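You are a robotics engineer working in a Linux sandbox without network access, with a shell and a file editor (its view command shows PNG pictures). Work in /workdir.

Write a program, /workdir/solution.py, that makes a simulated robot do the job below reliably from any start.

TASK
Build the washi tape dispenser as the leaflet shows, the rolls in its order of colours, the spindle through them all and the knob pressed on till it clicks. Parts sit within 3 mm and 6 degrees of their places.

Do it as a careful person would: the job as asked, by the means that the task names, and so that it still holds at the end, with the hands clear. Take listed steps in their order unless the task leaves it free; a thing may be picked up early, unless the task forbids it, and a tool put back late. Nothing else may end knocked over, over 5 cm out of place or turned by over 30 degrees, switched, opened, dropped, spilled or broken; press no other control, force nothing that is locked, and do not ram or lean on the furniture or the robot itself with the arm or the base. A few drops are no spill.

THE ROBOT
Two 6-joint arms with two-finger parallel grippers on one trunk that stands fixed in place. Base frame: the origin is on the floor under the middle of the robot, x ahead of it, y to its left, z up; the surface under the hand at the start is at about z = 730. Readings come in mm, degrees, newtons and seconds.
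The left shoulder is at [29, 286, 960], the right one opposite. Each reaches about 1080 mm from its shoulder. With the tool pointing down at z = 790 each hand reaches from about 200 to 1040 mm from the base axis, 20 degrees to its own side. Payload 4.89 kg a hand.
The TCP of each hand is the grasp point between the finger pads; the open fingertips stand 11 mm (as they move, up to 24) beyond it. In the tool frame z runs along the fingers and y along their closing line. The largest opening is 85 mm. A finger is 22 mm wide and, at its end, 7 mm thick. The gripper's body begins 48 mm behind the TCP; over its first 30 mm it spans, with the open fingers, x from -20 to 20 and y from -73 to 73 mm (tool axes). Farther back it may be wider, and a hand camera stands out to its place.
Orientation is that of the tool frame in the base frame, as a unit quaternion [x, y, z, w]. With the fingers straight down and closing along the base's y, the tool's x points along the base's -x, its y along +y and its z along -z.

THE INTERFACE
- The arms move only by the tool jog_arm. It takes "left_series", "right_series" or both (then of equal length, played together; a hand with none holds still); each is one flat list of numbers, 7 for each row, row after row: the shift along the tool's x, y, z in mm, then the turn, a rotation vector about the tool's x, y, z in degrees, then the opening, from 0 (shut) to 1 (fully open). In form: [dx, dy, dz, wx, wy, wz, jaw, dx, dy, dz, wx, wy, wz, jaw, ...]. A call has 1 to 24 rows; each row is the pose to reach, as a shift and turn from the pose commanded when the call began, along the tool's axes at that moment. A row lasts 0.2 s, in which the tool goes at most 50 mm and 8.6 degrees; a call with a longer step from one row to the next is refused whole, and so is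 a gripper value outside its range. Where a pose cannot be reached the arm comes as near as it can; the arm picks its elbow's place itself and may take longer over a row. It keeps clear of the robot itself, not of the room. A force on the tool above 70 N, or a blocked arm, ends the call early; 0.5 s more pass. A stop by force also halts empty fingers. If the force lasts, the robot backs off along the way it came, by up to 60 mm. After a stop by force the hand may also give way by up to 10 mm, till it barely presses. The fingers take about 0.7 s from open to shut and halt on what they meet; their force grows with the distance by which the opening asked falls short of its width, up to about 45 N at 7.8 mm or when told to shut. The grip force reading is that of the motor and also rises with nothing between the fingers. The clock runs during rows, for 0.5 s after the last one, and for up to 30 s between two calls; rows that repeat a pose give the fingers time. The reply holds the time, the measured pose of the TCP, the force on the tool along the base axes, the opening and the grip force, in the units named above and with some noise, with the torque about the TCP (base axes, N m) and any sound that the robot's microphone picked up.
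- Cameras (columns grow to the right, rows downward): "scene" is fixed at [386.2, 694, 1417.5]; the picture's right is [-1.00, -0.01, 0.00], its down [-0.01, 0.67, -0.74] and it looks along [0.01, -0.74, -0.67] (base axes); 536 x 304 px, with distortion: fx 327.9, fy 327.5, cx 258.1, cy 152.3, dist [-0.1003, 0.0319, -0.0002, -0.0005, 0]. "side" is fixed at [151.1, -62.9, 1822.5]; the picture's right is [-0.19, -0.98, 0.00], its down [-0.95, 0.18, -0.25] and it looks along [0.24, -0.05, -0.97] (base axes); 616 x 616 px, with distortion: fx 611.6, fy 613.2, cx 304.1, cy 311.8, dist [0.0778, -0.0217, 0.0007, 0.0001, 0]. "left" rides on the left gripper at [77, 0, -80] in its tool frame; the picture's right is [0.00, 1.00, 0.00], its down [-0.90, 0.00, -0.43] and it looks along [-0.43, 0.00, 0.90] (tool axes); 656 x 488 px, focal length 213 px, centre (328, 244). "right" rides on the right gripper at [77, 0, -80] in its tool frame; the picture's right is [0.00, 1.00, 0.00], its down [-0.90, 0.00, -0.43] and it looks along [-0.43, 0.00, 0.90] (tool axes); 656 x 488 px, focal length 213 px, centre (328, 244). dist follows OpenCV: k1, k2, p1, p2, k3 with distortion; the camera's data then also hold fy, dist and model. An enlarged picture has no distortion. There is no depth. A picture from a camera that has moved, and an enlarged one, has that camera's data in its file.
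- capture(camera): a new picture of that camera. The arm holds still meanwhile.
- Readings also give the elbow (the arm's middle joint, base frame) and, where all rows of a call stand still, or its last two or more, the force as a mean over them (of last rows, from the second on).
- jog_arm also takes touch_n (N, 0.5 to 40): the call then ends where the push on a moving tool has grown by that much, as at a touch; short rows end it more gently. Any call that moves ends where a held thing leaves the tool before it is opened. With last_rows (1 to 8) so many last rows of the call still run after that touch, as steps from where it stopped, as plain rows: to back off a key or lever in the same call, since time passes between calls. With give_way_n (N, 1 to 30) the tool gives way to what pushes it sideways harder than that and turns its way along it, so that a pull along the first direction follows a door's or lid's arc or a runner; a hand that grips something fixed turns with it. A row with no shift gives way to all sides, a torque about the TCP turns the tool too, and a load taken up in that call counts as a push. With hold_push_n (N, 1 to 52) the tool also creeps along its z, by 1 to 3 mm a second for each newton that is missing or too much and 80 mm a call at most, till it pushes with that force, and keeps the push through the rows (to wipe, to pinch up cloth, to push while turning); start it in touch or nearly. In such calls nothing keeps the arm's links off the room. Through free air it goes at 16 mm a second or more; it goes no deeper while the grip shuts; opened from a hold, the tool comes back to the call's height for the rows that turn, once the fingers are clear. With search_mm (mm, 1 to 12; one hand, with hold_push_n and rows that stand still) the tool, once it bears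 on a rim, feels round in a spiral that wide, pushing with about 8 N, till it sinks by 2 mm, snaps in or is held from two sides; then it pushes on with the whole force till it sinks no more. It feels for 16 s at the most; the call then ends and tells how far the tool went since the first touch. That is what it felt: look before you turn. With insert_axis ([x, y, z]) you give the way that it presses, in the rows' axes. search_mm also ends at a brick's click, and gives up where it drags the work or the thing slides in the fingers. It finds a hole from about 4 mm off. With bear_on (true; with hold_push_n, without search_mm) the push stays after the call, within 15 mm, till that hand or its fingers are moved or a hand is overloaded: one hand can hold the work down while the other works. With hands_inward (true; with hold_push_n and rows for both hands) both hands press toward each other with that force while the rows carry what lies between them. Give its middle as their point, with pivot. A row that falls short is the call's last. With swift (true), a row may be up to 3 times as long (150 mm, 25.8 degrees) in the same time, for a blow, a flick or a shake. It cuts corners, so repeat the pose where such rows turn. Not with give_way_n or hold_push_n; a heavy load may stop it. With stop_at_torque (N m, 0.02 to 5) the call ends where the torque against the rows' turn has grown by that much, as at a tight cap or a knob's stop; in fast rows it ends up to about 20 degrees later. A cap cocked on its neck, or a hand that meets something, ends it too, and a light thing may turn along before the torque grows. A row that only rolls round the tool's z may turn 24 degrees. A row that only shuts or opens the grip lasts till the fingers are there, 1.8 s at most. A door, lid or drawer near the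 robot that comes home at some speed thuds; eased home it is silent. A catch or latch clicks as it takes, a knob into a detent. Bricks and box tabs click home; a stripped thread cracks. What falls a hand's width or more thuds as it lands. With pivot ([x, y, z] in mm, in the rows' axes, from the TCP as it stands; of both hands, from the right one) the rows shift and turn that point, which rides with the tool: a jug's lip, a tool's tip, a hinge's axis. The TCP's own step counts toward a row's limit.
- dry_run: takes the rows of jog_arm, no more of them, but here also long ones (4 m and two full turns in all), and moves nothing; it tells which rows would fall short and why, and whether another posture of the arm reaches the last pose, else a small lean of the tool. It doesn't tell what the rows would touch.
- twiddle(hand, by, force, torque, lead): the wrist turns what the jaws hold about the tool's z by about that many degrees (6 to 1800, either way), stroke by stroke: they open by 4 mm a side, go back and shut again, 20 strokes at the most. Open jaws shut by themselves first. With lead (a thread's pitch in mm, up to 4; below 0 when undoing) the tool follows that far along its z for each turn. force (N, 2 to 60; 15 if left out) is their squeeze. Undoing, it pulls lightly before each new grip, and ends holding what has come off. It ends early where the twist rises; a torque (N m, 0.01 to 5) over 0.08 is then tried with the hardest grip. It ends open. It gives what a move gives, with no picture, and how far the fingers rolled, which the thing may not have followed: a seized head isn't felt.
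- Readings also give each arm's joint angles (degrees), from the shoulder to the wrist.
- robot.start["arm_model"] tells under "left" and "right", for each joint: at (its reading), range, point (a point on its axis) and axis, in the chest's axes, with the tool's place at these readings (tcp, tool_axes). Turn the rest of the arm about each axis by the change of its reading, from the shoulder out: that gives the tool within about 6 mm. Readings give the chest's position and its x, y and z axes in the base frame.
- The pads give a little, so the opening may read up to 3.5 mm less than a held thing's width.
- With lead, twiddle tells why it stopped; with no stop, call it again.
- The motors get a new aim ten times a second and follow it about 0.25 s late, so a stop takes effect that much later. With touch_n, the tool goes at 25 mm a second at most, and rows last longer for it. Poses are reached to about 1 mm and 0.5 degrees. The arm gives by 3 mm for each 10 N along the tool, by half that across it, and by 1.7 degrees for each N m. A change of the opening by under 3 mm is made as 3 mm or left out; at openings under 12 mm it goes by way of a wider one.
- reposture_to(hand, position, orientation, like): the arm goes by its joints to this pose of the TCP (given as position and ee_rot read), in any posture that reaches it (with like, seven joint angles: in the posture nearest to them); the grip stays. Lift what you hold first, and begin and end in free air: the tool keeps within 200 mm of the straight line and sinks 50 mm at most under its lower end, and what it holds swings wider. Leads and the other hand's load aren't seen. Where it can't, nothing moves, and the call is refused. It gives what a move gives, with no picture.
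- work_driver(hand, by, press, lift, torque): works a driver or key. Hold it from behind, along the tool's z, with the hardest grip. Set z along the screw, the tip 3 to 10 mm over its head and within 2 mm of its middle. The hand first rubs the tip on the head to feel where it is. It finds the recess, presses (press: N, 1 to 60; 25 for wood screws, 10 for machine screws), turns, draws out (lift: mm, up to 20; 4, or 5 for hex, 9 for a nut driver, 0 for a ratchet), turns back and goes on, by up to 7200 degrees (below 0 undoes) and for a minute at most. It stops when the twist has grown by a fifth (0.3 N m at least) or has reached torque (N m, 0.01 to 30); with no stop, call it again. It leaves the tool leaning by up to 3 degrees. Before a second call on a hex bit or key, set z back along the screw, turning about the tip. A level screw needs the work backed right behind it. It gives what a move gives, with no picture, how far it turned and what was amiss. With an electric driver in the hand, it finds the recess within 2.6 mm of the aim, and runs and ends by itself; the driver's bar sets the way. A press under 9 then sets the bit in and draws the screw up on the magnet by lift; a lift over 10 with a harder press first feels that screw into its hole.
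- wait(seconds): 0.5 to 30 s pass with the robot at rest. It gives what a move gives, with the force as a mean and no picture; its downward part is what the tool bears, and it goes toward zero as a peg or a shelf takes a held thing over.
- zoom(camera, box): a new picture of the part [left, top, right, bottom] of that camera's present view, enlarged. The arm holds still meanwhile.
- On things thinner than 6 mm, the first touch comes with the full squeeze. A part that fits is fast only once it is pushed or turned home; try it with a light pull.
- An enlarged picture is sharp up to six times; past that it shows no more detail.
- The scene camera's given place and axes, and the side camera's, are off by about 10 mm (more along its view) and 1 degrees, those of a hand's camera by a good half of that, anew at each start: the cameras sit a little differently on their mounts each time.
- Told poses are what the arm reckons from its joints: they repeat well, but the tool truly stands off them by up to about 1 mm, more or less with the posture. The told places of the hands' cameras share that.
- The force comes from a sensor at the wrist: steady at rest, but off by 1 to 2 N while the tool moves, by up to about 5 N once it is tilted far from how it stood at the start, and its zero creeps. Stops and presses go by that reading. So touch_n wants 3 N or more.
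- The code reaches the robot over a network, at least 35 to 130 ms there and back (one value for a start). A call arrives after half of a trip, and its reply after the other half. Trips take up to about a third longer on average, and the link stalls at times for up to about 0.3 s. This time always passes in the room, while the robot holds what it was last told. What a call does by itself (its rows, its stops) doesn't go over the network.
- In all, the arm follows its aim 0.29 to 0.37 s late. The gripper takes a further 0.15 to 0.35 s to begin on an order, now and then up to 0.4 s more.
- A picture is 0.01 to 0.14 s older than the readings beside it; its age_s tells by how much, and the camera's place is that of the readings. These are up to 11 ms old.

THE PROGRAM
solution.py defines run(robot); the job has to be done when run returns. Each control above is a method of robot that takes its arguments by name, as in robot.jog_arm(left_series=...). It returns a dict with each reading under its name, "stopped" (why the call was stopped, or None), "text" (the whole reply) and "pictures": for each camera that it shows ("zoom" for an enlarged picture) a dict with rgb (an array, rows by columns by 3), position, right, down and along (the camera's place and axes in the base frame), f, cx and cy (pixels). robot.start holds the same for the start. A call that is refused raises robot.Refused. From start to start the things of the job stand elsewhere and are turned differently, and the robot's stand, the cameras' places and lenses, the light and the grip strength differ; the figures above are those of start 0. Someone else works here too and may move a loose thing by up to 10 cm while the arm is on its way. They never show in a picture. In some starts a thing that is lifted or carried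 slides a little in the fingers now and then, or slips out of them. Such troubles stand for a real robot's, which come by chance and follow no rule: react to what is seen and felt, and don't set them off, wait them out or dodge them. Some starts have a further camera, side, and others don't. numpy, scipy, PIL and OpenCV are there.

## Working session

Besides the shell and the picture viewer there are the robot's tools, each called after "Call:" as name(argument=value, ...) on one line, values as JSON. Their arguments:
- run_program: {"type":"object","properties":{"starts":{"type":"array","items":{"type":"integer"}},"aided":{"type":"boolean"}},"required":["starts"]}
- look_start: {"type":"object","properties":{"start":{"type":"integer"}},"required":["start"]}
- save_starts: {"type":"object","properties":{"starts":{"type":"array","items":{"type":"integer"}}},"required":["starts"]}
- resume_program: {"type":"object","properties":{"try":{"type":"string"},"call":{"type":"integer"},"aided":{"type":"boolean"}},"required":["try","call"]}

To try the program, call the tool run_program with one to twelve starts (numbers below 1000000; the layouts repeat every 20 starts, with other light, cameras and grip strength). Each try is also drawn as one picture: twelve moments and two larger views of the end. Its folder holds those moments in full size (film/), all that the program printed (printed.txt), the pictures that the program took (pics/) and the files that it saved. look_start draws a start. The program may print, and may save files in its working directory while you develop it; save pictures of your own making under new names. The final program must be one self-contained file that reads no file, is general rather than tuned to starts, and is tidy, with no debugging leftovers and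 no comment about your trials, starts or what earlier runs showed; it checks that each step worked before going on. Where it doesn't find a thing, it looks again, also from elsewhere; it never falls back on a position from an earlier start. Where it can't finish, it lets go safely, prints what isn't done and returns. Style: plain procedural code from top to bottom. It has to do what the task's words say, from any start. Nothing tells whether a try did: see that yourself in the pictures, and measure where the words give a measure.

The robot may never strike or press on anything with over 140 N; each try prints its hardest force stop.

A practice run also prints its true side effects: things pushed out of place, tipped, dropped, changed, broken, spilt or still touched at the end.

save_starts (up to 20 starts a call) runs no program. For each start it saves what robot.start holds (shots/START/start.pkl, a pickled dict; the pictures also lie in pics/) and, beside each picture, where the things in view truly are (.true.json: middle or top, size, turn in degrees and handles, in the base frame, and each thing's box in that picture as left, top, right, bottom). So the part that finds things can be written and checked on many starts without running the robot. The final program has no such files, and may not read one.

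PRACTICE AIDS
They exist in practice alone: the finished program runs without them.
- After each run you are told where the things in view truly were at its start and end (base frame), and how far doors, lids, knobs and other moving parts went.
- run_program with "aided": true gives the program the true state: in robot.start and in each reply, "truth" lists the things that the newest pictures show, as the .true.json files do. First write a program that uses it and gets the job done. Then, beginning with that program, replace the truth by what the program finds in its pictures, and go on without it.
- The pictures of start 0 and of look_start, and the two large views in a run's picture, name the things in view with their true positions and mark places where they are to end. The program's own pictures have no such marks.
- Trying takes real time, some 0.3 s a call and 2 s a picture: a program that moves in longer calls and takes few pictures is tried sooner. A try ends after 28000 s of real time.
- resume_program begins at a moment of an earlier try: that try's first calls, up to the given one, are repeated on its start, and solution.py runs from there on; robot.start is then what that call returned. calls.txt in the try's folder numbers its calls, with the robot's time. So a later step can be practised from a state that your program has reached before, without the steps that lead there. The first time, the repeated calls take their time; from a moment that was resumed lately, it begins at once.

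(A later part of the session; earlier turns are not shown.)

Call:
run_program(starts=[42,45,47,53,56,58,41,43,40,44,46,48])

```text
start 42: the program ran to its end; ended at 817 s after 535 calls; force stops 0; side effects: none; picture: runs/025_start42/film.png
truly, at the start (base frame, mm): white cheek middle [520.0, 250.0, 766.0], turned 0.0 degrees; white cheek middle [440.0, 250.0, 766.0], turned 0.0 degrees; pink washi roll middle [404.0, -18.0, 745.0], turned 49.0 degrees; orange washi roll middle [626.0, -362.0, 745.0], turned -39.0 degrees; yellow washi roll middle [541.0, -180.0, 745.0], turned -130.0 degrees; green washi roll middle [537.0, -115.0, 745.0], turned 2.0 degrees; teal washi roll middle [572.0, -286.0, 745.0], turned -99.0 degrees; blue washi roll middle [662.0, -104.0, 745.0], turned 2.0 degrees; purple washi roll middle [364.0, -160.0, 743.0], turned -151.0 degrees; wooden spindle middle [645.0, 34.0, 756.0], turned -88.0 degrees; gold front bar middle [544.0, 443.0, 739.0], turned 177.0 degrees; wooden back rail middle [669.0, 368.0, 748.0], turned -96.0 degrees; red end knob middle [395.0, 354.0, 746.0], turned 23.0 degrees; red ribbon reel middle [650.0, -470.0, 739.0], turned -90.0 degrees; blue ribbon reel middle [745.0, -465.0, 739.0], turned -90.0 degrees; white ribbon reel middle [702.0, -532.0, 739.0], turned -90.0 degrees
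truly, at the end (base frame, mm): white cheek middle [514.0, -46.0, 774.0], turned 90.0 degrees; white cheek middle [515.0, 106.0, 774.0], turned 90.0 degrees; pink washi roll middle [515.0, 89.0, 779.0], turned 0.0 degrees; orange washi roll middle [515.0, 69.0, 779.0], turned 0.0 degrees; yellow washi roll middle [515.0, 50.0, 779.0], turned 180.0 degrees; green washi roll middle [515.0, 30.0, 779.0], turned 0.0 degrees; teal washi roll middle [515.0, 11.0, 779.0], turned 180.0 degrees; blue washi roll middle [515.0, -8.0, 779.0], turned 0.0 degrees; purple washi roll middle [515.0, -28.0, 779.0], turned 180.0 degrees; wooden spindle middle [515.0, 27.0, 779.0], turned 180.0 degrees; gold front bar middle [481.0, 31.0, 792.0], turned 90.0 degrees; wooden back rail middle [547.0, 29.0, 792.0], turned -90.0 degrees; red end knob middle [515.0, 119.0, 779.0], turned 0.0 degrees; shut purple tin middle [650.0, 530.0, 740.0], turned -78.0 degrees; red ribbon reel middle [650.0, -470.0, 739.0], turned -90.0 degrees; white ribbon reel middle [702.0, -532.0, 739.0], turned -90.0 degrees
The dispenser is built.
end 816.7

start 45: the program ran to its end; ended at 764 s after 519 calls; force stops 0; side effects: none; picture: runs/025_start45/film.png
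truly, at the start (base frame, mm): white cheek middle [420.0, 250.0, 766.0], turned 0.0 degrees; white cheek middle [340.0, 250.0, 766.0], turned 0.0 degrees; pink washi roll middle [557.0, -110.0, 745.0], turned -179.0 degrees; orange washi roll middle [450.0, -223.0, 745.0], turned -78.0 degrees; yellow washi roll middle [281.0, -379.0, 743.0], turned 11.0 degrees; green washi roll middle [489.0, -326.0, 745.0], turned 109.0 degrees; teal washi roll middle [418.0, -111.0, 745.0], turned -72.0 degrees; blue washi roll middle [569.0, -312.0, 745.0], turned 178.0 degrees; purple washi roll middle [330.0, -277.0, 745.0], turned -8.0 degrees; wooden spindle middle [545.0, 34.0, 756.0], turned -86.0 degrees; gold front bar middle [522.0, 355.0, 744.0], turned 168.0 degrees; wooden back rail middle [359.0, 422.0, 744.0], turned -5.0 degrees; red end knob middle [311.0, 122.0, 746.0], turned 180.0 degrees; dispenser leaflet middle [753.0, 11.0, 863.0], turned -98.0 degrees; dispenser base middle [415.0, 30.0, 752.0], turned -90.0 degrees; green project board middle [435.0, 30.0, 738.0], turned -90.0 degrees
truly, at the end (base frame, mm): white cheek middle [416.0, -46.0, 774.0], turned 90.0 degrees; white cheek middle [416.0, 106.0, 774.0], turned 90.0 degrees; pink washi roll middle [415.0, 88.0, 779.0], turned 180.0 degrees; orange washi roll middle [415.0, 69.0, 779.0], turned -1.0 degrees; yellow washi roll middle [415.0, 50.0, 779.0], turned 0.0 degrees; green washi roll middle [415.0, 30.0, 779.0], turned 180.0 degrees; teal washi roll middle [415.0, 11.0, 779.0], turned 180.0 degrees; blue washi roll middle [415.0, -8.0, 779.0], turned 180.0 degrees; purple washi roll middle [415.0, -28.0, 779.0], turned 0.0 degrees; wooden spindle middle [416.0, 28.0, 779.0], turned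 179.0 degrees; gold front bar middle [382.0, 29.0, 792.0], turned 90.0 degrees; wooden back rail middle [448.0, 30.0, 792.0], turned -90.0 degrees; red end knob middle [416.0, 120.0, 779.0], turned -180.0 degrees; shut purple tin middle [550.0, 530.0, 740.0], turned -78.0 degrees; red ribbon reel middle [550.0, -470.0, 739.0], turned -90.0 degrees; blue ribbon reel middle [645.0, -465.0, 739.0], turned -90.0 degrees
The dispenser is built.
end 763.6

start 47: the program ran to its end; ended at 837 s after 569 calls; force stops 0; side effects: none; picture: runs/025_start47/film.png
truly, at the start (base frame, mm): white cheek middle [720.0, 250.0, 766.0], turned 0.0 degrees; white cheek middle [640.0, 250.0, 766.0], turned 0.0 degrees; pink washi roll middle [803.0, -170.0, 745.0], turned -112.0 degrees; orange washi roll middle [717.0, -351.0, 745.0], turned 3.0 degrees; yellow washi roll middle [573.0, -361.0, 743.0], turned -46.0 degrees; green washi roll middle [901.0, -236.0, 744.0], turned -71.0 degrees; teal washi roll middle [606.0, -280.0, 745.0], turned -111.0 degrees; blue washi roll middle [832.0, -320.0, 745.0], turned -168.0 degrees; purple washi roll middle [609.0, -181.0, 745.0], turned 88.0 degrees; wooden spindle middle [845.0, 34.0, 756.0], turned -82.0 degrees; gold front bar middle [603.0, 265.0, 744.0], turned -87.0 degrees; wooden back rail middle [888.0, 360.0, 746.0], turned 33.0 degrees; red end knob middle [588.0, 388.0, 746.0], turned -70.0 degrees; dispenser base middle [715.0, 30.0, 752.0], turned -90.0 degrees; green project board middle [735.0, 30.0, 738.0], turned -90.0 degrees; red ribbon reel middle [850.0, -470.0, 739.0], turned -90.0 degrees
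truly, at the end (base frame, mm): white cheek middle [715.0, -47.0, 774.0], turned 90.0 degrees; white cheek middle [716.0, 106.0, 774.0], turned 90.0 degrees; pink washi roll middle [716.0, 88.0, 779.0], turned 180.0 degrees; orange washi roll middle [716.0, 69.0, 779.0], turned 0.0 degrees; yellow washi roll middle [716.0, 50.0, 779.0], turned 0.0 degrees; green washi roll middle [716.0, 29.0, 779.0], turned 180.0 degrees; teal washi roll middle [716.0, 10.0, 779.0], turned 180.0 degrees; blue washi roll middle [716.0, -9.0, 779.0], turned 180.0 degrees; purple washi roll middle [716.0, -28.0, 779.0], turned 0.0 degrees; wooden spindle middle [716.0, 28.0, 779.0], turned 0.0 degrees; gold front bar middle [683.0, 29.0, 792.0], turned 90.0 degrees; wooden back rail middle [748.0, 30.0, 792.0], turned 90.0 degrees; red end knob middle [716.0, 120.0, 779.0], turned 0.0 degrees; shut purple tin middle [850.0, 530.0, 740.0], turned -78.0 degrees; red ribbon reel middle [850.0, -470.0, 739.0], turned -90.0 degrees; white ribbon reel middle [902.0, -532.0, 739.0], turned -90.0 degrees
132 s: the right cheek slipped out of the fingers
750 s: the fingers did not get hold of the rail
769 s: the bar slipped out of the fingers
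The dispenser is built.
end 837.2

start 53: the program ran to its end; ended at 816 s after 568 calls; force stops 0; side effects: none; picture: runs/025_start53/film.png
truly, at the start (base frame, mm): white cheek middle [720.0, 150.0, 766.0], turned 0.0 degrees; white cheek middle [640.0, 150.0, 766.0], turned 0.0 degrees; pink washi roll middle [813.0, -360.0, 745.0], turned 78.0 degrees; orange washi roll middle [733.0, -358.0, 745.0], turned 115.0 degrees; yellow washi roll middle [623.0, -128.0, 745.0], turned 155.0 degrees; green washi roll middle [812.0, -453.0, 745.0], turned -151.0 degrees; teal washi roll middle [657.0, -244.0, 745.0], turned 63.0 degrees; blue washi roll middle [722.0, -426.0, 745.0], turned -1.0 degrees; purple washi roll middle [874.0, -374.0, 745.0], turned -93.0 degrees; wooden spindle middle [845.0, -66.0, 756.0], turned -84.0 degrees; gold front bar middle [805.0, 175.0, 751.0], turned -90.0 degrees; wooden back rail middle [873.0, 243.0, 750.0], turned 63.0 degrees; red end knob middle [635.0, 342.0, 743.0], turned 175.0 degrees; dispenser base middle [715.0, -70.0, 752.0], turned -90.0 degrees; green project board middle [735.0, -70.0, 738.0], turned -90.0 degrees
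truly, at the end (base frame, mm): white cheek middle [715.0, -146.0, 774.0], turned -90.0 degrees; white cheek middle [715.0, 7.0, 774.0], turned 90.0 degrees; pink washi roll middle [715.0, -12.0, 779.0], turned 0.0 degrees; orange washi roll middle [715.0, -31.0, 779.0], turned 180.0 degrees; yellow washi roll middle [715.0, -50.0, 779.0], turned 180.0 degrees; green washi roll middle [715.0, -70.0, 779.0], turned 180.0 degrees; teal washi roll middle [715.0, -89.0, 779.0], turned 0.0 degrees; blue washi roll middle [715.0, -108.0, 779.0], turned 0.0 degrees; purple washi roll middle [715.0, -128.0, 779.0], turned 180.0 degrees; wooden spindle middle [715.0, -75.0, 779.0], turned 0.0 degrees; gold front bar middle [805.0, 175.0, 751.0], turned -90.0 degrees; wooden back rail middle [873.0, 243.0, 750.0], turned 63.0 degrees; red end knob middle [614.0, 269.0, 755.0], turned -176.0 degrees; shut purple tin middle [850.0, 430.0, 740.0], turned -78.0 degrees; red ribbon reel middle [850.0, -570.0, 739.0], turned -90.0 degrees; white ribbon reel middle [902.0, -632.0, 739.0], turned -90.0 degrees
738 s: no hand can get at the knob
742 s: no hand can get at the knob
744 s: no hand can get at the knob
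745 s: no hand can get at the knob
800 s: no hand can get at the knob
802 s: no hand can get at the knob
804 s: no hand can get at the knob
805 s: no hand can get at the knob
806 s: no hand can get at the knob
808 s: no hand can get at the knob
810 s: no hand can get at the knob
811 s: no hand can get at the knob
813 s: no hand can get at the knob
Not done: knob, rail, bar
end 815.8

start 56: the program ran to its end; ended at 764 s after 517 calls; force stops 0; side effects: none; picture: runs/025_start56/film.png
truly, at the start (base frame, mm): white cheek middle [420.0, 50.0, 766.0], turned 0.0 degrees; white cheek middle [340.0, 50.0, 766.0], turned 0.0 degrees; pink washi roll middle [589.0, -457.0, 745.0], turned 171.0 degrees; orange washi roll middle [472.0, -330.0, 745.0], turned 111.0 degrees; yellow washi roll middle [547.0, -569.0, 745.0], turned -35.0 degrees; green washi roll middle [539.0, -313.0, 745.0], turned 8.0 degrees; teal washi roll middle [290.0, -118.0, 745.0], turned 27.0 degrees; blue washi roll middle [351.0, -353.0, 745.0], turned 77.0 degrees; purple washi roll middle [284.0, -445.0, 745.0], turned -18.0 degrees; wooden spindle middle [545.0, -166.0, 756.0], turned -86.0 degrees; gold front bar middle [505.0, 75.0, 751.0], turned -90.0 degrees; wooden back rail middle [614.0, 142.0, 738.0], turned 88.0 degrees; red end knob middle [438.0, 158.0, 746.0], turned -115.0 degrees; dispenser leaflet middle [764.0, -181.0, 863.0], turned -85.0 degrees; dispenser base middle [415.0, -170.0, 752.0], turned -90.0 degrees; green project board middle [435.0, -170.0, 738.0], turned -90.0 degrees
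truly, at the end (base frame, mm): white cheek middle [415.0, -246.0, 774.0], turned 90.0 degrees; white cheek middle [415.0, -94.0, 774.0], turned 90.0 degrees; pink washi roll middle [415.0, -113.0, 779.0], turned -180.0 degrees; orange washi roll middle [415.0, -131.0, 779.0], turned 0.0 degrees; yellow washi roll middle [415.0, -150.0, 779.0], turned 0.0 degrees; green washi roll middle [415.0, -170.0, 779.0], turned 0.0 degrees; teal washi roll middle [415.0, -189.0, 779.0], turned 0.0 degrees; blue washi roll middle [415.0, -209.0, 779.0], turned 0.0 degrees; purple washi roll middle [415.0, -228.0, 779.0], turned 0.0 degrees; wooden spindle middle [415.0, -174.0, 779.0], turned -180.0 degrees; gold front bar middle [381.0, -170.0, 792.0], turned -90.0 degrees; wooden back rail middle [447.0, -171.0, 792.0], turned -90.0 degrees; red end knob middle [415.0, -82.0, 779.0], turned 0.0 degrees; shut purple tin middle [550.0, 330.0, 740.0], turned -78.0 degrees; red ribbon reel middle [550.0, -670.0, 739.0], turned -90.0 degrees; blue ribbon reel middle [645.0, -665.0, 739.0], turned -90.0 degrees
328 s: the fingers did not get hold of the green
The dispenser is built.
end 763.6

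start 58: the program ran to its end; ended at 863 s after 597 calls; force stops 0; side effects: none; picture: runs/025_start58/film.png
truly, at the start (base frame, mm): white cheek middle [470.0, 100.0, 766.0], turned 0.0 degrees; white cheek middle [390.0, 100.0, 766.0], turned 0.0 degrees; pink washi roll middle [541.0, -274.0, 745.0], turned 142.0 degrees; orange washi roll middle [326.0, -13.0, 745.0], turned 19.0 degrees; yellow washi roll middle [529.0, -493.0, 745.0], turned 23.0 degrees; green washi roll middle [318.0, -392.0, 744.0], turned -128.0 degrees; teal washi roll middle [627.0, -306.0, 745.0], turned 55.0 degrees; blue washi roll middle [459.0, -525.0, 744.0], turned -164.0 degrees; purple washi roll middle [432.0, -337.0, 745.0], turned -156.0 degrees; wooden spindle middle [595.0, -116.0, 756.0], turned -87.0 degrees; gold front bar middle [523.0, 256.0, 744.0], turned -88.0 degrees; wooden back rail middle [638.0, 164.0, 746.0], turned -12.0 degrees; red end knob middle [571.0, 95.0, 746.0], turned -35.0 degrees; dispenser leaflet middle [810.0, -135.0, 863.0], turned -91.0 degrees; dispenser base middle [465.0, -120.0, 752.0], turned -90.0 degrees; green project board middle [485.0, -120.0, 738.0], turned -90.0 degrees
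truly, at the end (base frame, mm): white cheek middle [445.0, -197.0, 783.0], turned 91.0 degrees; white cheek middle [427.0, -46.0, 785.0], turned 97.0 degrees; pink washi roll middle [429.0, -62.0, 785.0], turned -166.0 degrees; orange washi roll middle [431.0, -78.0, 785.0], turned 4.0 degrees; yellow washi roll middle [432.0, -100.0, 785.0], turned 6.0 degrees; green washi roll middle [434.0, -118.0, 786.0], turned -171.0 degrees; teal washi roll middle [436.0, -139.0, 787.0], turned 10.0 degrees; blue washi roll middle [444.0, -158.0, 788.0], turned 1.0 degrees; purple washi roll middle [448.0, -178.0, 788.0], turned -175.0 degrees; wooden spindle middle [438.0, -124.0, 788.0], turned 6.0 degrees; gold front bar middle [523.0, 256.0, 744.0], turned -88.0 degrees; wooden back rail middle [500.0, -120.0, 762.0], turned -87.0 degrees; red end knob middle [425.0, -33.0, 789.0], turned -173.0 degrees; shut purple tin middle [600.0, 380.0, 740.0], turned -78.0 degrees; red ribbon reel middle [600.0, -620.0, 739.0], turned -90.0 degrees; blue ribbon reel middle [695.0, -615.0, 739.0], turned -90.0 degrees
690 s: the fingers did not get hold of the rail
748 s: no hand can get at the rail
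780 s: no hand can get at the rail
783 s: no hand can get at the rail
787 s: no hand can get at the rail
791 s: no hand can get at the rail
844 s: no hand can get at the rail
848 s: no hand can get at the rail
852 s: no hand can get at the rail
856 s: no hand can get at the rail
Not done: rail, bar
end 862.7

start 41: the program ran to its end; ended at 778 s after 544 calls; force stops 0; side effects: none; picture: runs/025_start41/film.png
truly, at the start (base frame, mm): white cheek middle [820.0, 250.0, 766.0], turned 0.0 degrees; white cheek middle [740.0, 250.0, 766.0], turned 0.0 degrees; pink washi roll middle [710.0, 56.0, 745.0], turned 5.0 degrees; orange washi roll middle [666.0, -325.0, 743.0], turned 116.0 degrees; yellow washi roll middle [870.0, -363.0, 745.0], turned 102.0 degrees; green washi roll middle [726.0, -19.0, 745.0], turned 15.0 degrees; teal washi roll middle [763.0, -121.0, 745.0], turned 131.0 degrees; blue washi roll middle [668.0, -134.0, 744.0], turned -9.0 degrees; purple washi roll middle [893.0, -288.0, 745.0], turned -7.0 degrees; wooden spindle middle [945.0, 34.0, 756.0], turned -86.0 degrees; gold front bar middle [938.0, 229.0, 751.0], turned 125.0 degrees; wooden back rail middle [773.0, 417.0, 744.0], turned -98.0 degrees; red end knob middle [681.0, 126.0, 746.0], turned 161.0 degrees; dispenser base middle [815.0, 30.0, 752.0], turned -90.0 degrees; green project board middle [835.0, 30.0, 738.0], turned -90.0 degrees
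truly, at the end (base frame, mm): white cheek middle [815.0, -46.0, 774.0], turned 90.0 degrees; white cheek middle [814.0, 107.0, 774.0], turned 90.0 degrees; pink washi roll middle [815.0, 89.0, 779.0], turned 0.0 degrees; orange washi roll middle [815.0, 69.0, 779.0], turned -180.0 degrees; yellow washi roll middle [815.0, 49.0, 779.0], turned -180.0 degrees; green washi roll middle [815.0, 31.0, 779.0], turned 0.0 degrees; teal washi roll middle [815.0, 11.0, 779.0], turned -180.0 degrees; blue washi roll middle [815.0, -8.0, 779.0], turned 0.0 degrees; purple washi roll middle [815.0, -27.0, 779.0], turned 0.0 degrees; wooden spindle middle [814.0, 27.0, 779.0], turned 0.0 degrees; gold front bar middle [782.0, 31.0, 792.0], turned 90.0 degrees; wooden back rail middle [847.0, 31.0, 792.0], turned -90.0 degrees; red end knob middle [814.0, 119.0, 779.0], turned -180.0 degrees; red ribbon reel middle [950.0, -470.0, 739.0], turned -90.0 degrees; shut purple tin middle [950.0, 530.0, 740.0], turned -78.0 degrees; white ribbon reel middle [1002.0, -532.0, 739.0], turned -90.0 degrees
The dispenser is built.
end 777.5

start 43: the program ran to its end; ended at 808 s after 589 calls; force stops 0; side effects: none; picture: runs/025_start43/film.png
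truly, at the start (base frame, mm): white cheek middle [370.0, 50.0, 766.0], turned 0.0 degrees; white cheek middle [290.0, 50.0, 766.0], turned 0.0 degrees; pink washi roll middle [232.0, -513.0, 745.0], turned -144.0 degrees; orange washi roll middle [229.0, -31.0, 745.0], turned 47.0 degrees; yellow washi roll middle [522.0, -324.0, 745.0], turned 173.0 degrees; green washi roll middle [308.0, -358.0, 745.0], turned -166.0 degrees; teal washi roll middle [318.0, -581.0, 743.0], turned -13.0 degrees; blue washi roll middle [425.0, -496.0, 745.0], turned 99.0 degrees; purple washi roll middle [255.0, -228.0, 745.0], turned -125.0 degrees; wooden spindle middle [495.0, -166.0, 756.0], turned -87.0 degrees; gold front bar middle [343.0, 224.0, 744.0], turned -19.0 degrees; wooden back rail middle [517.0, 161.0, 744.0], turned 110.0 degrees; red end knob middle [241.0, -109.0, 746.0], turned 92.0 degrees; dispenser leaflet middle [712.0, -129.0, 863.0], turned -88.0 degrees; red ribbon reel middle [500.0, -670.0, 739.0], turned -90.0 degrees; dispenser base middle [365.0, -170.0, 752.0], turned -90.0 degrees
truly, at the end (base frame, mm): white cheek middle [365.0, -93.0, 774.0], turned 90.0 degrees; white cheek middle [365.0, -246.0, 774.0], turned 90.0 degrees; pink washi roll middle [365.0, -112.0, 779.0], turned -180.0 degrees; orange washi roll middle [365.0, -132.0, 779.0], turned 0.0 degrees; yellow washi roll middle [365.0, -150.0, 779.0], turned -180.0 degrees; green washi roll middle [365.0, -170.0, 779.0], turned -180.0 degrees; teal washi roll middle [365.0, -189.0, 779.0], turned 0.0 degrees; blue washi roll middle [365.0, -209.0, 779.0], turned -180.0 degrees; purple washi roll middle [365.0, -228.0, 779.0], turned -180.0 degrees; wooden spindle middle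 [365.0, -174.0, 779.0], turned -1.0 degrees; gold front bar middle [343.0, 224.0, 744.0], turned -19.0 degrees; wooden back rail middle [517.0, 161.0, 744.0], turned 110.0 degrees; red end knob middle [306.0, 173.0, 755.0], turned -29.0 degrees; shut purple tin middle [500.0, 330.0, 740.0], turned -78.0 degrees; red ribbon reel middle [500.0, -670.0, 739.0], turned -90.0 degrees; blue ribbon reel middle [595.0, -665.0, 739.0], turned -90.0 degrees
102 s: the fingers did not get hold of the left cheek
114 s: the left cheek is no longer where it was
132 s: the fingers did not get hold of the left cheek
137 s: the left cheek is no longer where it was
737 s: no hand can get at the knob
741 s: no hand can get at the knob
743 s: no hand can get at the knob
744 s: no hand can get at the knob
794 s: no hand can get at the knob
796 s: no hand can get at the knob
797 s: no hand can get at the knob
798 s: no hand can get at the knob
800 s: no hand can get at the knob
801 s: no hand can get at the knob
803 s: no hand can get at the knob
804 s: no hand can get at the knob
805 s: no hand can get at the knob
Not done: knob, rail, bar
end 808.4

start 40: the program ran to its end; ended at 743 s after 511 calls; force stops 0; side effects: none; picture: runs/025_start40/film.png
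truly, at the start (base frame, mm): white cheek middle [370.0, 100.0, 766.0], turned 0.0 degrees; white cheek middle [290.0, 100.0, 766.0], turned 0.0 degrees; pink washi roll middle [222.0, -333.0, 745.0], turned 62.0 degrees; orange washi roll middle [330.0, -347.0, 745.0], turned -132.0 degrees; yellow washi roll middle [267.0, -491.0, 745.0], turned 124.0 degrees; green washi roll middle [408.0, -489.0, 745.0], turned 144.0 degrees; teal washi roll middle [522.0, -363.0, 745.0], turned -1.0 degrees; blue washi roll middle [398.0, -284.0, 745.0], turned 2.0 degrees; purple washi roll middle [238.0, -405.0, 745.0], turned 24.0 degrees; wooden spindle middle [495.0, -116.0, 756.0], turned -81.0 degrees; gold front bar middle [250.0, 258.0, 744.0], turned -117.0 degrees; wooden back rail middle [505.0, 125.0, 751.0], turned -90.0 degrees; red end knob middle [368.0, 275.0, 746.0], turned 122.0 degrees; red ribbon reel middle [500.0, -620.0, 739.0], turned -90.0 degrees; dispenser leaflet middle [714.0, -77.0, 863.0], turned -75.0 degrees; blue ribbon reel middle [595.0, -615.0, 739.0], turned -90.0 degrees
truly, at the end (base frame, mm): white cheek middle [365.0, -196.0, 774.0], turned 90.0 degrees; white cheek middle [365.0, -44.0, 774.0], turned 90.0 degrees; pink washi roll middle [365.0, -62.0, 779.0], turned 0.0 degrees; orange washi roll middle [365.0, -81.0, 779.0], turned -180.0 degrees; yellow washi roll middle [365.0, -101.0, 779.0], turned -180.0 degrees; green washi roll middle [365.0, -120.0, 779.0], turned -180.0 degrees; teal washi roll middle [365.0, -139.0, 779.0], turned 0.0 degrees; blue washi roll middle [365.0, -159.0, 779.0], turned 0.0 degrees; purple washi roll middle [365.0, -178.0, 779.0], turned 0.0 degrees; wooden spindle middle [365.0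, -124.0, 779.0], turned 0.0 degrees; gold front bar middle [332.0, -119.0, 792.0], turned 90.0 degrees; wooden back rail middle [398.0, -120.0, 792.0], turned 90.0 degrees; red end knob middle [365.0, -32.0, 779.0], turned -180.0 degrees; shut purple tin middle [500.0, 380.0, 740.0], turned -78.0 degrees; red ribbon reel middle [500.0, -620.0, 739.0], turned -90.0 degrees; blue ribbon reel middle [595.0, -615.0, 739.0], turned -90.0 degrees
560 s: the spindle is no longer where it was
The dispenser is built.
end 743.1

start 44: the program ran to its end; ended at 785 s after 511 calls; force stops 0; side effects: none; picture: runs/025_start44/film.png
truly, at the start (base frame, mm): white cheek middle [470.0, 200.0, 766.0], turned 0.0 degrees; white cheek middle [390.0, 200.0, 766.0], turned 0.0 degrees; pink washi roll middle [351.0, -391.0, 745.0], turned 80.0 degrees; orange washi roll middle [483.0, -185.0, 745.0], turned 97.0 degrees; yellow washi roll middle [382.0, -214.0, 745.0], turned 41.0 degrees; green washi roll middle [611.0, -186.0, 745.0], turned -13.0 degrees; teal washi roll middle [315.0, 32.0, 743.0], turned -17.0 degrees; blue washi roll middle [574.0, -360.0, 745.0], turned -158.0 degrees; purple washi roll middle [314.0, -317.0, 743.0], turned -40.0 degrees; wooden spindle middle [595.0, -16.0, 756.0], turned -49.0 degrees; gold front bar middle [524.0, 219.0, 744.0], turned 95.0 degrees; wooden back rail middle [577.0, 347.0, 746.0], turned 93.0 degrees; red end knob middle [595.0, 149.0, 746.0], turned 174.0 degrees; dispenser base middle [465.0, -20.0, 752.0], turned -90.0 degrees; shut purple tin middle [600.0, 480.0, 740.0], turned -78.0 degrees; green project board middle [485.0, -20.0, 738.0], turned -90.0 degrees
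truly, at the end (base frame, mm): white cheek middle [465.0, -97.0, 774.0], turned 90.0 degrees; white cheek middle [465.0, 55.0, 775.0], turned 90.0 degrees; pink washi roll middle [464.0, 37.0, 779.0], turned 0.0 degrees; orange washi roll middle [464.0, 18.0, 779.0], turned 0.0 degrees; yellow washi roll middle [464.0, -1.0, 779.0], turned 0.0 degrees; green washi roll middle [464.0, -21.0, 779.0], turned 0.0 degrees; teal washi roll middle [464.0, -40.0, 779.0], turned 0.0 degrees; blue washi roll middle [464.0, -60.0, 779.0], turned -180.0 degrees; purple washi roll middle [464.0, -79.0, 779.0], turned 0.0 degrees; wooden spindle middle [465.0, -24.0, 779.0], turned -179.0 degrees; gold front bar middle [432.0, -23.0, 792.0], turned 90.0 degrees; wooden back rail middle [498.0, -21.0, 792.0], turned 90.0 degrees; red end knob middle [465.0, 68.0, 779.0], turned -180.0 degrees; shut purple tin middle [600.0, 480.0, 740.0], turned -78.0 degrees; red ribbon reel middle [600.0, -520.0, 739.0], turned -90.0 degrees; blue ribbon reel middle [695.0, -515.0, 739.0], turned -90.0 degrees
The dispenser is built.
end 784.8

start 46: the program ran to its end; ended at 1789 s after 1244 calls; force stops 0; side effects: none; picture: runs/025_start46/film.png
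truly, at the start (base frame, mm): white cheek middle [720.0, 250.0, 766.0], turned 0.0 degrees; white cheek middle [640.0, 250.0, 766.0], turned 0.0 degrees; pink washi roll middle [885.0, -282.0, 745.0], turned 0.0 degrees; orange washi roll middle [587.0, 125.0, 745.0], turned -170.0 degrees; yellow washi roll middle [799.0, -113.0, 745.0], turned -104.0 degrees; green washi roll middle [617.0, -65.0, 745.0], turned -174.0 degrees; teal washi roll middle [588.0, -375.0, 744.0], turned 152.0 degrees; blue washi roll middle [755.0, -339.0, 745.0], turned -32.0 degrees; purple washi roll middle [666.0, -352.0, 745.0], turned 101.0 degrees; wooden spindle middle [845.0, 34.0, 756.0], turned -85.0 degrees; gold front bar middle [805.0, 275.0, 751.0], turned -90.0 degrees; wooden back rail middle [770.0, 421.0, 744.0], turned 13.0 degrees; red end knob middle [600.0, 55.0, 746.0], turned -128.0 degrees; dispenser base middle [715.0, 30.0, 752.0], turned -90.0 degrees; green project board middle [735.0, 30.0, 738.0], turned -90.0 degrees
truly, at the end (base frame, mm): white cheek middle [714.0, -47.0, 774.0], turned -90.0 degrees; white cheek middle [714.0, 103.0, 785.0], turned 90.0 degrees; pink washi roll middle [714.0, 87.0, 784.0], turned -84.0 degrees; orange washi roll middle [714.0, 68.0, 783.0], turned -178.0 degrees; yellow washi roll middle [714.0, 49.0, 782.0], turned 97.0 degrees; green washi roll middle [714.0, 29.0, 780.0], turned -179.0 degrees; teal washi roll middle [714.0, 10.0, 779.0], turned 176.0 degrees; blue washi roll middle [715.0, -9.0, 779.0], turned 0.0 degrees; purple washi roll middle [715.0, -28.0, 779.0], turned 180.0 degrees; wooden spindle middle [714.0, 24.0, 784.0], turned -84.0 degrees; gold front bar middle [805.0, 275.0, 751.0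], turned -90.0 degrees; wooden back rail middle [615.0, -110.0, 744.0], turned -90.0 degrees; red end knob middle [714.0, 116.0, 790.0], turned 1.0 degrees; shut purple tin middle [850.0, 530.0, 740.0], turned -78.0 degrees; red ribbon reel middle [850.0, -470.0, 739.0], turned -90.0 degrees; white ribbon reel middle [902.0, -532.0, 739.0], turned -90.0 degrees
789 s: the rail does not go into its place
848 s: the rail does not go into its place
929 s: the rail does not go into its place
1011 s: the rail does not go into its place
1089 s: the fingers did not get hold of the rail
1171 s: the rail does not go into its place
1258 s: the rail does not go into its place
1345 s: the rail does not go into its place
1431 s: the rail does not go into its place
1517 s: the rail does not go into its place
1602 s: the rail does not go into its place
1690 s: the rail does not go into its place
1776 s: the rail does not go into its place
Not done: rail, bar
end 1789.0

start 48: the program ran to its end; ended at 756 s after 501 calls; force stops 0; side effects: none; picture: runs/025_start48/film.png
truly, at the start (base frame, mm): white cheek middle [370.0, 50.0, 766.0], turned 0.0 degrees; white cheek middle [290.0, 50.0, 766.0], turned 0.0 degrees; pink washi roll middle [300.0, -306.0, 745.0], turned 98.0 degrees; orange washi roll middle [476.0, -546.0, 745.0], turned -131.0 degrees; yellow washi roll middle [314.0, -568.0, 745.0], turned -80.0 degrees; green washi roll middle [462.0, -372.0, 745.0], turned -179.0 degrees; teal washi roll middle [388.0, -512.0, 745.0], turned -146.0 degrees; blue washi roll middle [383.0, -359.0, 745.0], turned -114.0 degrees; purple washi roll middle [211.0, -425.0, 742.0], turned 18.0 degrees; wooden spindle middle [495.0, -166.0,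 756.0], turned -88.0 degrees; gold front bar middle [455.0, 215.0, 744.0], turned 164.0 degrees; wooden back rail middle [505.0, 75.0, 751.0], turned -90.0 degrees; red end knob middle [334.0, 147.0, 746.0], turned 91.0 degrees; dispenser leaflet middle [717.0, -182.0, 863.0], turned -97.0 degrees; red ribbon reel middle [500.0, -670.0, 739.0], turned -90.0 degrees; blue ribbon reel middle [595.0, -665.0, 739.0], turned -90.0 degrees
truly, at the end (base frame, mm): white cheek middle [365.0, -246.0, 774.0], turned 90.0 degrees; white cheek middle [365.0, -94.0, 774.0], turned 90.0 degrees; pink washi roll middle [365.0, -112.0, 779.0], turned 0.0 degrees; orange washi roll middle [365.0, -131.0, 779.0], turned -180.0 degrees; yellow washi roll middle [365.0, -150.0, 779.0], turned 0.0 degrees; green washi roll middle [365.0, -170.0, 779.0], turned -180.0 degrees; teal washi roll middle [365.0, -189.0, 779.0], turned -180.0 degrees; blue washi roll middle [365.0, -208.0, 779.0], turned -180.0 degrees; purple washi roll middle [365.0, -228.0, 779.0], turned 0.0 degrees; wooden spindle middle [365.0, -174.0, 779.0], turned -180.0 degrees; gold front bar middle [332.0, -170.0, 792.0], turned 90.0 degrees; wooden back rail middle [398.0, -169.0, 792.0], turned 90.0 degrees; red end knob middle [365.0, -82.0, 779.0], turned -180.0 degrees; shut purple tin middle [500.0, 330.0, 740.0], turned -78.0 degrees; red ribbon reel middle [500.0, -670.0, 739.0], turned -90.0 degrees; blue ribbon reel middle [595.0, -665.0, 739.0], turned -90.0 degrees
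The dispenser is built.
end 755.9
```

```bash
cd /workdir
for s in 53 43; do echo == $s; sed -n '/confirm knob/,$p' runs/025_start$s/trace.txt | head -22 | cut -c1-190; done
```

```text
== 53
  confirm knob 0.75 [635.4 343.  746.9] tilt 14  t702 v88 c474
  hover knob 0.89 [635.5 342.3 741.7] tilt 17  t706 v89 c477
  took knob left 33.6 [ 0.3  0.1 -0.   0.   0.1  0.1] tilt 18
  held knob 0.85 [ 0.  1. -0.] [-3.4 -0.2 21.3] [-2.7 -0.  20.8]
  hole? [1.26 1.55 1.69]
  confirm knob 0.90 [614.3 268.  755.4] tilt 92  t731 v91 c491
  seated? knob [[-100.0, 251.2, -22.9]] [-173.6   37.8    0. ]
  hover knob 0.68 [614.5 267.2 754.7] tilt 96  t738 v92 c495
738 s: no hand can get at the knob
  confirm knob 0.95 [614.5 269.1 754.7] tilt 96  t742 v93 c498
  seated? knob [[-99.9, 252.3, -23.6]] [-171.1   28.7    0. ]
742 s: no hand can get at the knob
  confirm knob 0.95 [614.6 269.  754.7] tilt 96  t744 v94 c501
  seated? knob [[-99.8, 252.2, -23.6]] [-170.9   29.3    0. ]
744 s: no hand can get at the knob
  confirm knob 0.95 [614.5 268.9 754.8] tilt 96  t745 v95 c504
  seated? knob [[-99.8, 252.1, -23.6]] [-170.9   29.4   -0. ]
745 s: no hand can get at the knob
cal right 4 True [714.  -69.9 738.    0.    0.    0. ] [ 2.8  2.2 -6.6  0.4  0.2  0.1]
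cal left 4 True [715.2 -69.7 738.    0.    0.    0. ] [ 1.8  0.6  0.3  0.5 -0.   0.4]
  confirm knob 0.95 [614.5 269.  754.8] tilt 97  t800 v106 c542
  seated? knob [[-100.7, 251.2, -23.7]] [-171.6   24.7   -0. ]
== 43
  confirm knob 0.90 [ 240.7 -108.   745.7] tilt 2  t700 v92 c492
  hover knob 0.91 [ 240.9 -107.9  745.7] tilt 2  t705 v93 c496
  took knob left 33.6 [ 0.9  0.1 -0.1  0.   0.   0.2] tilt 28
  held knob 0.84 [ 0.  -0.8 -0. ] [-2.3  0.1 22.8] [-2.1  0.  22.8]
  hole? [1.23 1.35 1.6 ]
  confirm knob 0.88 [306.4 174.6 756.1] tilt 90  t730 v95 c513
  seated? knob [[-58.2, 257.7, -22.1]] [ 0.  45.2 -0. ]
  hover knob 0.81 [305.9 173.7 754.9] tilt 98  t737 v96 c517
737 s: no hand can get at the knob
  confirm knob 0.92 [305.2 173.5 755.6] tilt 96  t741 v97 c520
  seated? knob [[-59.4, 256.6, -22.6]] [-6.9 45.6 -0. ]
741 s: no hand can get at the knob
  confirm knob 0.91 [305.5 173.4 755.5] tilt 96  t743 v98 c523
  seated? knob [[-59.1, 256.6, -22.7]] [-6.8 45.6 -0. ]
743 s: no hand can get at the knob
  confirm knob 0.91 [305.4 173.5 755.5] tilt 96  t744 v99 c526
  seated? knob [[-59.2, 256.7, -22.7]] [-6.8 45.5 -0. ]
744 s: no hand can get at the knob
cal right 4 True [ 365.  -170.7  738.     0.     0.     0. ] [ 0.2 -3.2  8.   0.4 -0.2  0.2]
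cal left 4 True [ 365.  -169.2  738.     0.     0.     0.1] [ -8.3   2.8 -11.1  -0.3   0.    0.4]
  confirm knob 0.93 [305.2 173.6 755.8] tilt 97  t794 v110 c563
  seated? knob [[-59.7, 255.3, -22.7]] [-7.7 45.6 -0. ]
```

```bash
cd /workdir; for s in 58 46; do echo == $s; sed -n '/review/,$p' runs/025_start$s/trace.txt | head -64 | cut -c1-190; done
```

```text
== 58
  review {'left cheek': 0.42, 'right cheek': 0.85, 'pink': 0.6, 'orange': 0.56, 'yellow': 0.7, 'green': 0.76, 'teal': 0.8, 'blue': 0.79, 'purple': 0.55}
  confirm spindle 0.82 [ 594.3 -117.1  755.9] tilt 89  t529 v64 c367
  hover spindle 0.79 [ 594.5 -117.2  755.6] tilt 89  t535 v65 c371
  took spindle right 24.0 [ 0.1  0.3  0.1  0.1 -0.2  0.2] tilt 31
  held spindle 0.83 [-0.1 -0.5  0.2] [49.1  0.4 43.4] [48.6  0.  44.1]
  base [ 0.1  0.1  0.5 -0.   0.  -0. ] 0.70
  fed 0 1 0.0 [-0.7 -1.9 -0.9]
  pushed 0.0 [-0.3 -1.7 -1. ] [0.8 0.2 0.2] [465.0, -232.9, 800.4] [465.6, -22.2, 820.3]
  confirm spindle 0.75 [ 464.8 -124.3  779.7] tilt 89  t580 v67 c397
  seated? spindle [[-0.1, -1.0, 0.8]] [1.4 0.1 0. ]
  confirm knob 0.96 [570.9  95.2 745. ] tilt 0  t587 v68 c402
  hover knob 0.86 [570.8  95.2 745. ] tilt 0  t592 v69 c405
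  took knob left 34.0 [-0.2  0.5  0.4  0.1 -0.1 -0. ] tilt 30
  held knob 0.84 [ 0.   0.1 -0. ] [-4.2 -0.2 24.5] [-3.2  0.  24.4]
  hole? [1.44 1.61 1.69]
  pushed 0.0 [-0.6 -1.7 -0.7] [ 0.2  0.5 -1.2] [465.0, -233.3, 799.6] [464.9, 12.5, 794.3]
  held knob 0.94 [ 0.   0.2 -0. ] [-5.8 -0.  23.8] [-4.2 -0.2 24.5]
  base [-0.3  0.4  0.  -0.   0.   0.1] 0.70
  knob on 0 0 1.7 [0.3 0.5 0.3] [ 0.7  0.9 -1.7]
   press 3.7 4.6 [464.7, -14.1, 795.9] [465.3, -234.1, 800.0] set()
   press 4.3 4.8 [464.5, -14.1, 794.9] [465.3, -234.1, 800.1] set()
   press 7.4 7.2 [464.7, -14.5, 795.1] [465.4, -234.4, 800.0] set()
   press 10.7 10.3 [464.5, -14.6, 794.8] [465.5, -234.2, 800.1] set()
   press 12.8 12.5 [465.0, -14.7, 794.9] [465.4, -234.2, 800.1] set()
   press 15.4 14.5 [465.0, -14.8, 794.6] [465.6, -233.9, 800.2] set()
   press 16.2 14.7 [465.1, -15.8, 794.7] [465.7, -234.0, 800.2] set()
   press 16.3 16.2 [464.8, -17.1, 794.1] [465.5, -233.7, 800.2] set()
   press 17.6 18.9 [464.8, -17.4, 794.1] [465.9, -233.4, 800.1] set()
   >> call 430 ['heard: snap']
   press 18.1 17.0 [464.5, -17.9, 794.5] [465.9, -232.9, 800.0] {'snap'}
  confirm knob 0.92 [465.  -31.7 777.9] tilt 92  t642 v72 c439
  seated? knob [[0.7, 0.3, -0.6]] [-2.4  0.  -0. ]
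  confirm rail 0.47 [635.3 164.8 744.5] tilt 20  t645 v73 c442
  hover rail 0.85 [637.1 164.1 744.7] tilt 23  t650 v74 c445
  took rail left 10.0 [-0.2  0.1  0.5 -0.2 -0.1  0.1] tilt 23
  bar width 10.0
  held rail 0.87 [0.  0.2 0.1] [-0.8 -0.  25.7] [-0.2 -0.  26.5]
  base [-0.1 -0.3  0.2  0.   0.   0.2] 0.75
  lower rail 0 [-0.3 -0.2 -0.7] [ 0.8 -0.2  2. ]
  confirm rail 0.70 [ 497.8 -120.6  791.1] tilt 61  t677 v76 c463
  seated? rail [[0.3, -0.6, -1.3], [-0.2, -0.6, -0.9]] [  0.2 -60.7   0.1]
  hover rail 0.79 [ 497.4 -120.3  791.4] tilt 1  t680 v77 c466
690 s: the fingers did not get hold of the rail
  confirm rail 0.69 [ 497.9 -120.4  791.1] tilt 61  t691 v78 c474
  seated? rail [[0.4, -0.4, -1.2], [-0.1, -0.4, -0.9]] [  0.2 -60.9   0.1]
  hover rail 0.78 [ 497.6 -120.3  791.4] tilt 2  t694 v79 c477
  took rail left 12.7 [-0.3  0.7  2.7  0.2  0.1 -0.1] tilt 34
  bar width 10.5
  held rail 0.86 [-0.   0.4  0.1] [-0.5 -0.5 24.5] [-0.3 -0.  24.2]
  base [-0.5  0.2 -0.1 -0.   0.   0.1] 0.28
  lower rail 0 [ 0.4 -0.  -3.4] [0.9 0.9 2.3]
  confirm rail 0.68 [ 489.3 -119.9  782. ] tilt 10  t718 v81 c494
  seated? rail [[1.6, 0.6, -16.4], [-17.7, -1.2, -3.6]] [4.  9.4 7.3]
  hover rail 0.75 [ 502.6 -121.1  761.2] tilt 1  t721 v82 c497
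  took rail left 10.0 [ 0.8  0.6  1.4  0.1 -0.4 -0. ] tilt 17
  bar width 10.0
  held rail 0.89 [ 0.  -0.5  0.1] [35.4  0.1 21.3] [35.8  0.  22.9]
  base [-0.6  0.1 -0.  -0.   0.   0. ] 0.25
  lower rail 0 [ 0.6 -0.6 -4.1] [ 1.3 -0.2  2. ]
  confirm rail 0.68 [ 489.8 -119.1  781. ] tilt 12  t745 v84 c514
  seated? rail [[0.3, 1.2, -16.8], [-15.3, -0.0, -5.1]] [  4.7 -10.5   5.2]
  hover rail 0.73 [ 500.9 -121.2  761.7] tilt 0  t748 v85 c517
748 s: no hand can get at the rail
  confirm rail 0.94 [ 501.4 -121.4  761.7] tilt 0  t752 v86 c520
== 46
  review {'left cheek': 0.44, 'right cheek': 0.91, 'pink': 0.51, 'orange': 0.58, 'yellow': 0.59, 'green': 0.61, 'teal': 0.77, 'blue': 0.85, 'purple': 0.61}
  confirm spindle 0.81 [845.8  33.6 757. ] tilt 90  t570 v70 c393
  hover spindle 0.80 [845.8  33.  756.4] tilt 89  t572 v71 c396
  took spindle right 24.0 [ 0.1  0.4  0.5  0.1 -0.3  0.1] tilt 31
  held spindle 0.83 [-0.  -0.6  0.1] [48.8  0.2 44.9] [48.6  0.  44.5]
  base [ 1.2  0.   0.3 -0.  -0.   0.5] 0.55
  fed 0 1 0.0 [ 0.8  1.9 -3.3]
  pushed 0.0 [ 0.7  0.2 -1.5] [ 1.3  0.9 -0.3] [716.2, -83.7, 800.1] [715.1, 127.7, 819.1]
  confirm spindle 0.82 [715.7  25.2 778.9] tilt 90  t618 v73 c423
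  seated? spindle [[0.2, -1.1, 0.1]] [ 0. -0.  0.]
  confirm knob 0.96 [599.1  54.9 745.1] tilt 0  t626 v74 c428
  hover knob 0.84 [598.6  55.3 745.1] tilt 0  t628 v75 c431
  took knob left 33.7 [-0.3 -0.3  0.5 -0.1 -0.1 -0.2] tilt 30
  held knob 0.89 [-0.   0.8  0. ] [-3.9 -0.3 24.2] [-3.3  0.  24.6]
  hole? [1.32 1.43 1.59]
  pushed 0.0 [ 0.8  1.3 -2.2] [1.9 0.4 0.1] [716.0, -84.1, 799.8] [714.2, 161.5, 794.9]
  held knob 0.90 [-0.  -1.1  0. ] [-6.8  0.1 26.8] [-3.9 -0.3 24.2]
  base [ 0.7  0.6 -0.1 -0.  -0.   0.5] 0.61
  knob on 0 0 9.0 [0.7 7.1 0.4] [ 2.1  1.4 -0.3]
  pushed 0.0 [ 0.9  0.7 -1.7] [ 1.9 -0.1 -0.3] [715.5, -83.0, 799.9] [714.4, 153.7, 797.9]
  held knob 0.97 [ 0.   0.1 -0. ] [-6.9  0.2 26.5] [-6.8  0.1 26.8]
  base [ 0.6  0.6 -0.1 -0.   0.   0.5] 0.64
  knob on 0 1.5 9.5 [ 0.2  8.7 -0.1] [ 1.9  1.6 -0.3]
  pushed 0.0 [ 0.9  0.5 -1.6] [ 1.6  0.  -0.7] [716.3, -83.2, 800.1] [714.1, 153.1, 799.0]
  held knob 0.97 [-0.   0.1  0. ] [-6.7  0.1 26.2] [-6.9  0.2 26.5]
  base [ 0.7  0.8 -0.1 -0.   0.   0.4] 0.77
  knob on 0 -1.5 1.8 [-0.2  0.8 -0.4] [ 2.   1.7 -0.3]
   press 3.5 3.1 [714.1, 138.0, 795.4] [716.4, -84.0, 800.1] set()
   press 4.0 3.5 [714.3, 137.9, 795.5] [716.4, -84.1, 800.1] set()
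   press 7.9 7.2 [714.2, 137.9, 795.2] [716.5, -83.8, 800.2] set()
   press 9.5 8.4 [714.3, 137.6, 795.4] [716.6, -84.0, 800.1] set()
   press 11.8 11.1 [715.0, 137.3, 795.4] [716.5, -84.2, 800.2] set()
   press 11.5 11.1 [715.1, 137.4, 795.4] [716.6, -84.0, 800.2] set()
   >> call 463 ['heard: snap']
   press 13.8 14.2 [714.6, 136.6, 794.8] [716.7, -83.7, 800.2] {'snap'}
  confirm knob 0.91 [714.8 118.  775.9] tilt 90  t689 v80 c472
  seated? knob [[0.6, -0.1, -2.5]] [-0.2 -0.1  0. ]
  confirm rail 0.74 [768.9 421.6 744.3] tilt 10  t692 v81 c475
  hover rail 0.82 [768.9 421.5 744.3] tilt 10  t697 v82 c478
  took rail left 9.9 [ 0.2 -0.2  0.2 -0.2 -0.1  0.3] tilt 10
  bar width 9.9
  held rail 0.84 [-0.1  1.5  0.1] [-1.5 -0.2 20.7] [ 0.2 -0.  21.7]
  base [ 0.5  0.   0.4 -0.   0.   0.2] 0.81
  lower rail 0 [0.  0.1 0.8] [ 0.5  1.1 -0.7]
  confirm rail 0.73 [748.5  30.7 790.4] tilt 55  t722 v84 c495
  seated? rail [[0.4, 0.8, -1.5], [1.2, 0.8, -2.4]] [ -0.5 -55.2  -0.1]
  hover rail 0.53 [747.9  30.5 791.5] tilt 55  t726 v85 c505
  took rail left 10.8 [ 0.4  0.   1.   0.3  0.  -0.2] tilt 17
  bar width 10.3
  held rail 0.76 [0.1 1.4 0.1] [ 0.3 -0.3 16.3] [ 0.4  0.  22.5]
  base [-0.7 -0.1  0.5  0.   0.   0. ] 0.44
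  lower rail 0 [-0.1 -0.2 16.6] [ 0.9  0.5 -0.3]
  held rail 0.79 [ 0.   0.6 -0.1] [ 0.4 -0.2 16.4] [ 0.3 -0.3 16.3]
  base [-0.6 -0.3  0.5  0.   0.  -0. ] 0.63
  lower rail 1.0 [ 0.1  0.6 17. ] [ 0.8  1.1 -0.1]
  held rail 0.81 [ 0.1 -0.8 -0. ] [ 0.6  0.  17.4] [ 0.4 -0.2 16.4]
  base [-0.5  0.1  0.4  0.   0.  -0. ] 0.66
  lower rail -1.0 [-0.2 -0.6 13.5] [0.8 1.3 0.7]
  held rail 0.80 [ 0.  -0.1 -0. ] [ 0.5 -0.1 17.5] [ 0.6  0.  17.4]
  base [-0.5 -0.   0.4  0.   0.  -0.1] 0.65
  lower rail 2.0 [ 0.4 -0.6 20.5] [ 0.7  1.4 -0.6]
  held rail 0.79 [-0.  1.  0.] [ 0.6 -0.3 16.9] [ 0.5 -0.1 17.5]
  base [-0.6  0.1  0.5  0.   0.  -0. ] 0.64
  lower rail -2.0 [-0.1  0.5 17.1] [1.  0.9 1.4]
```

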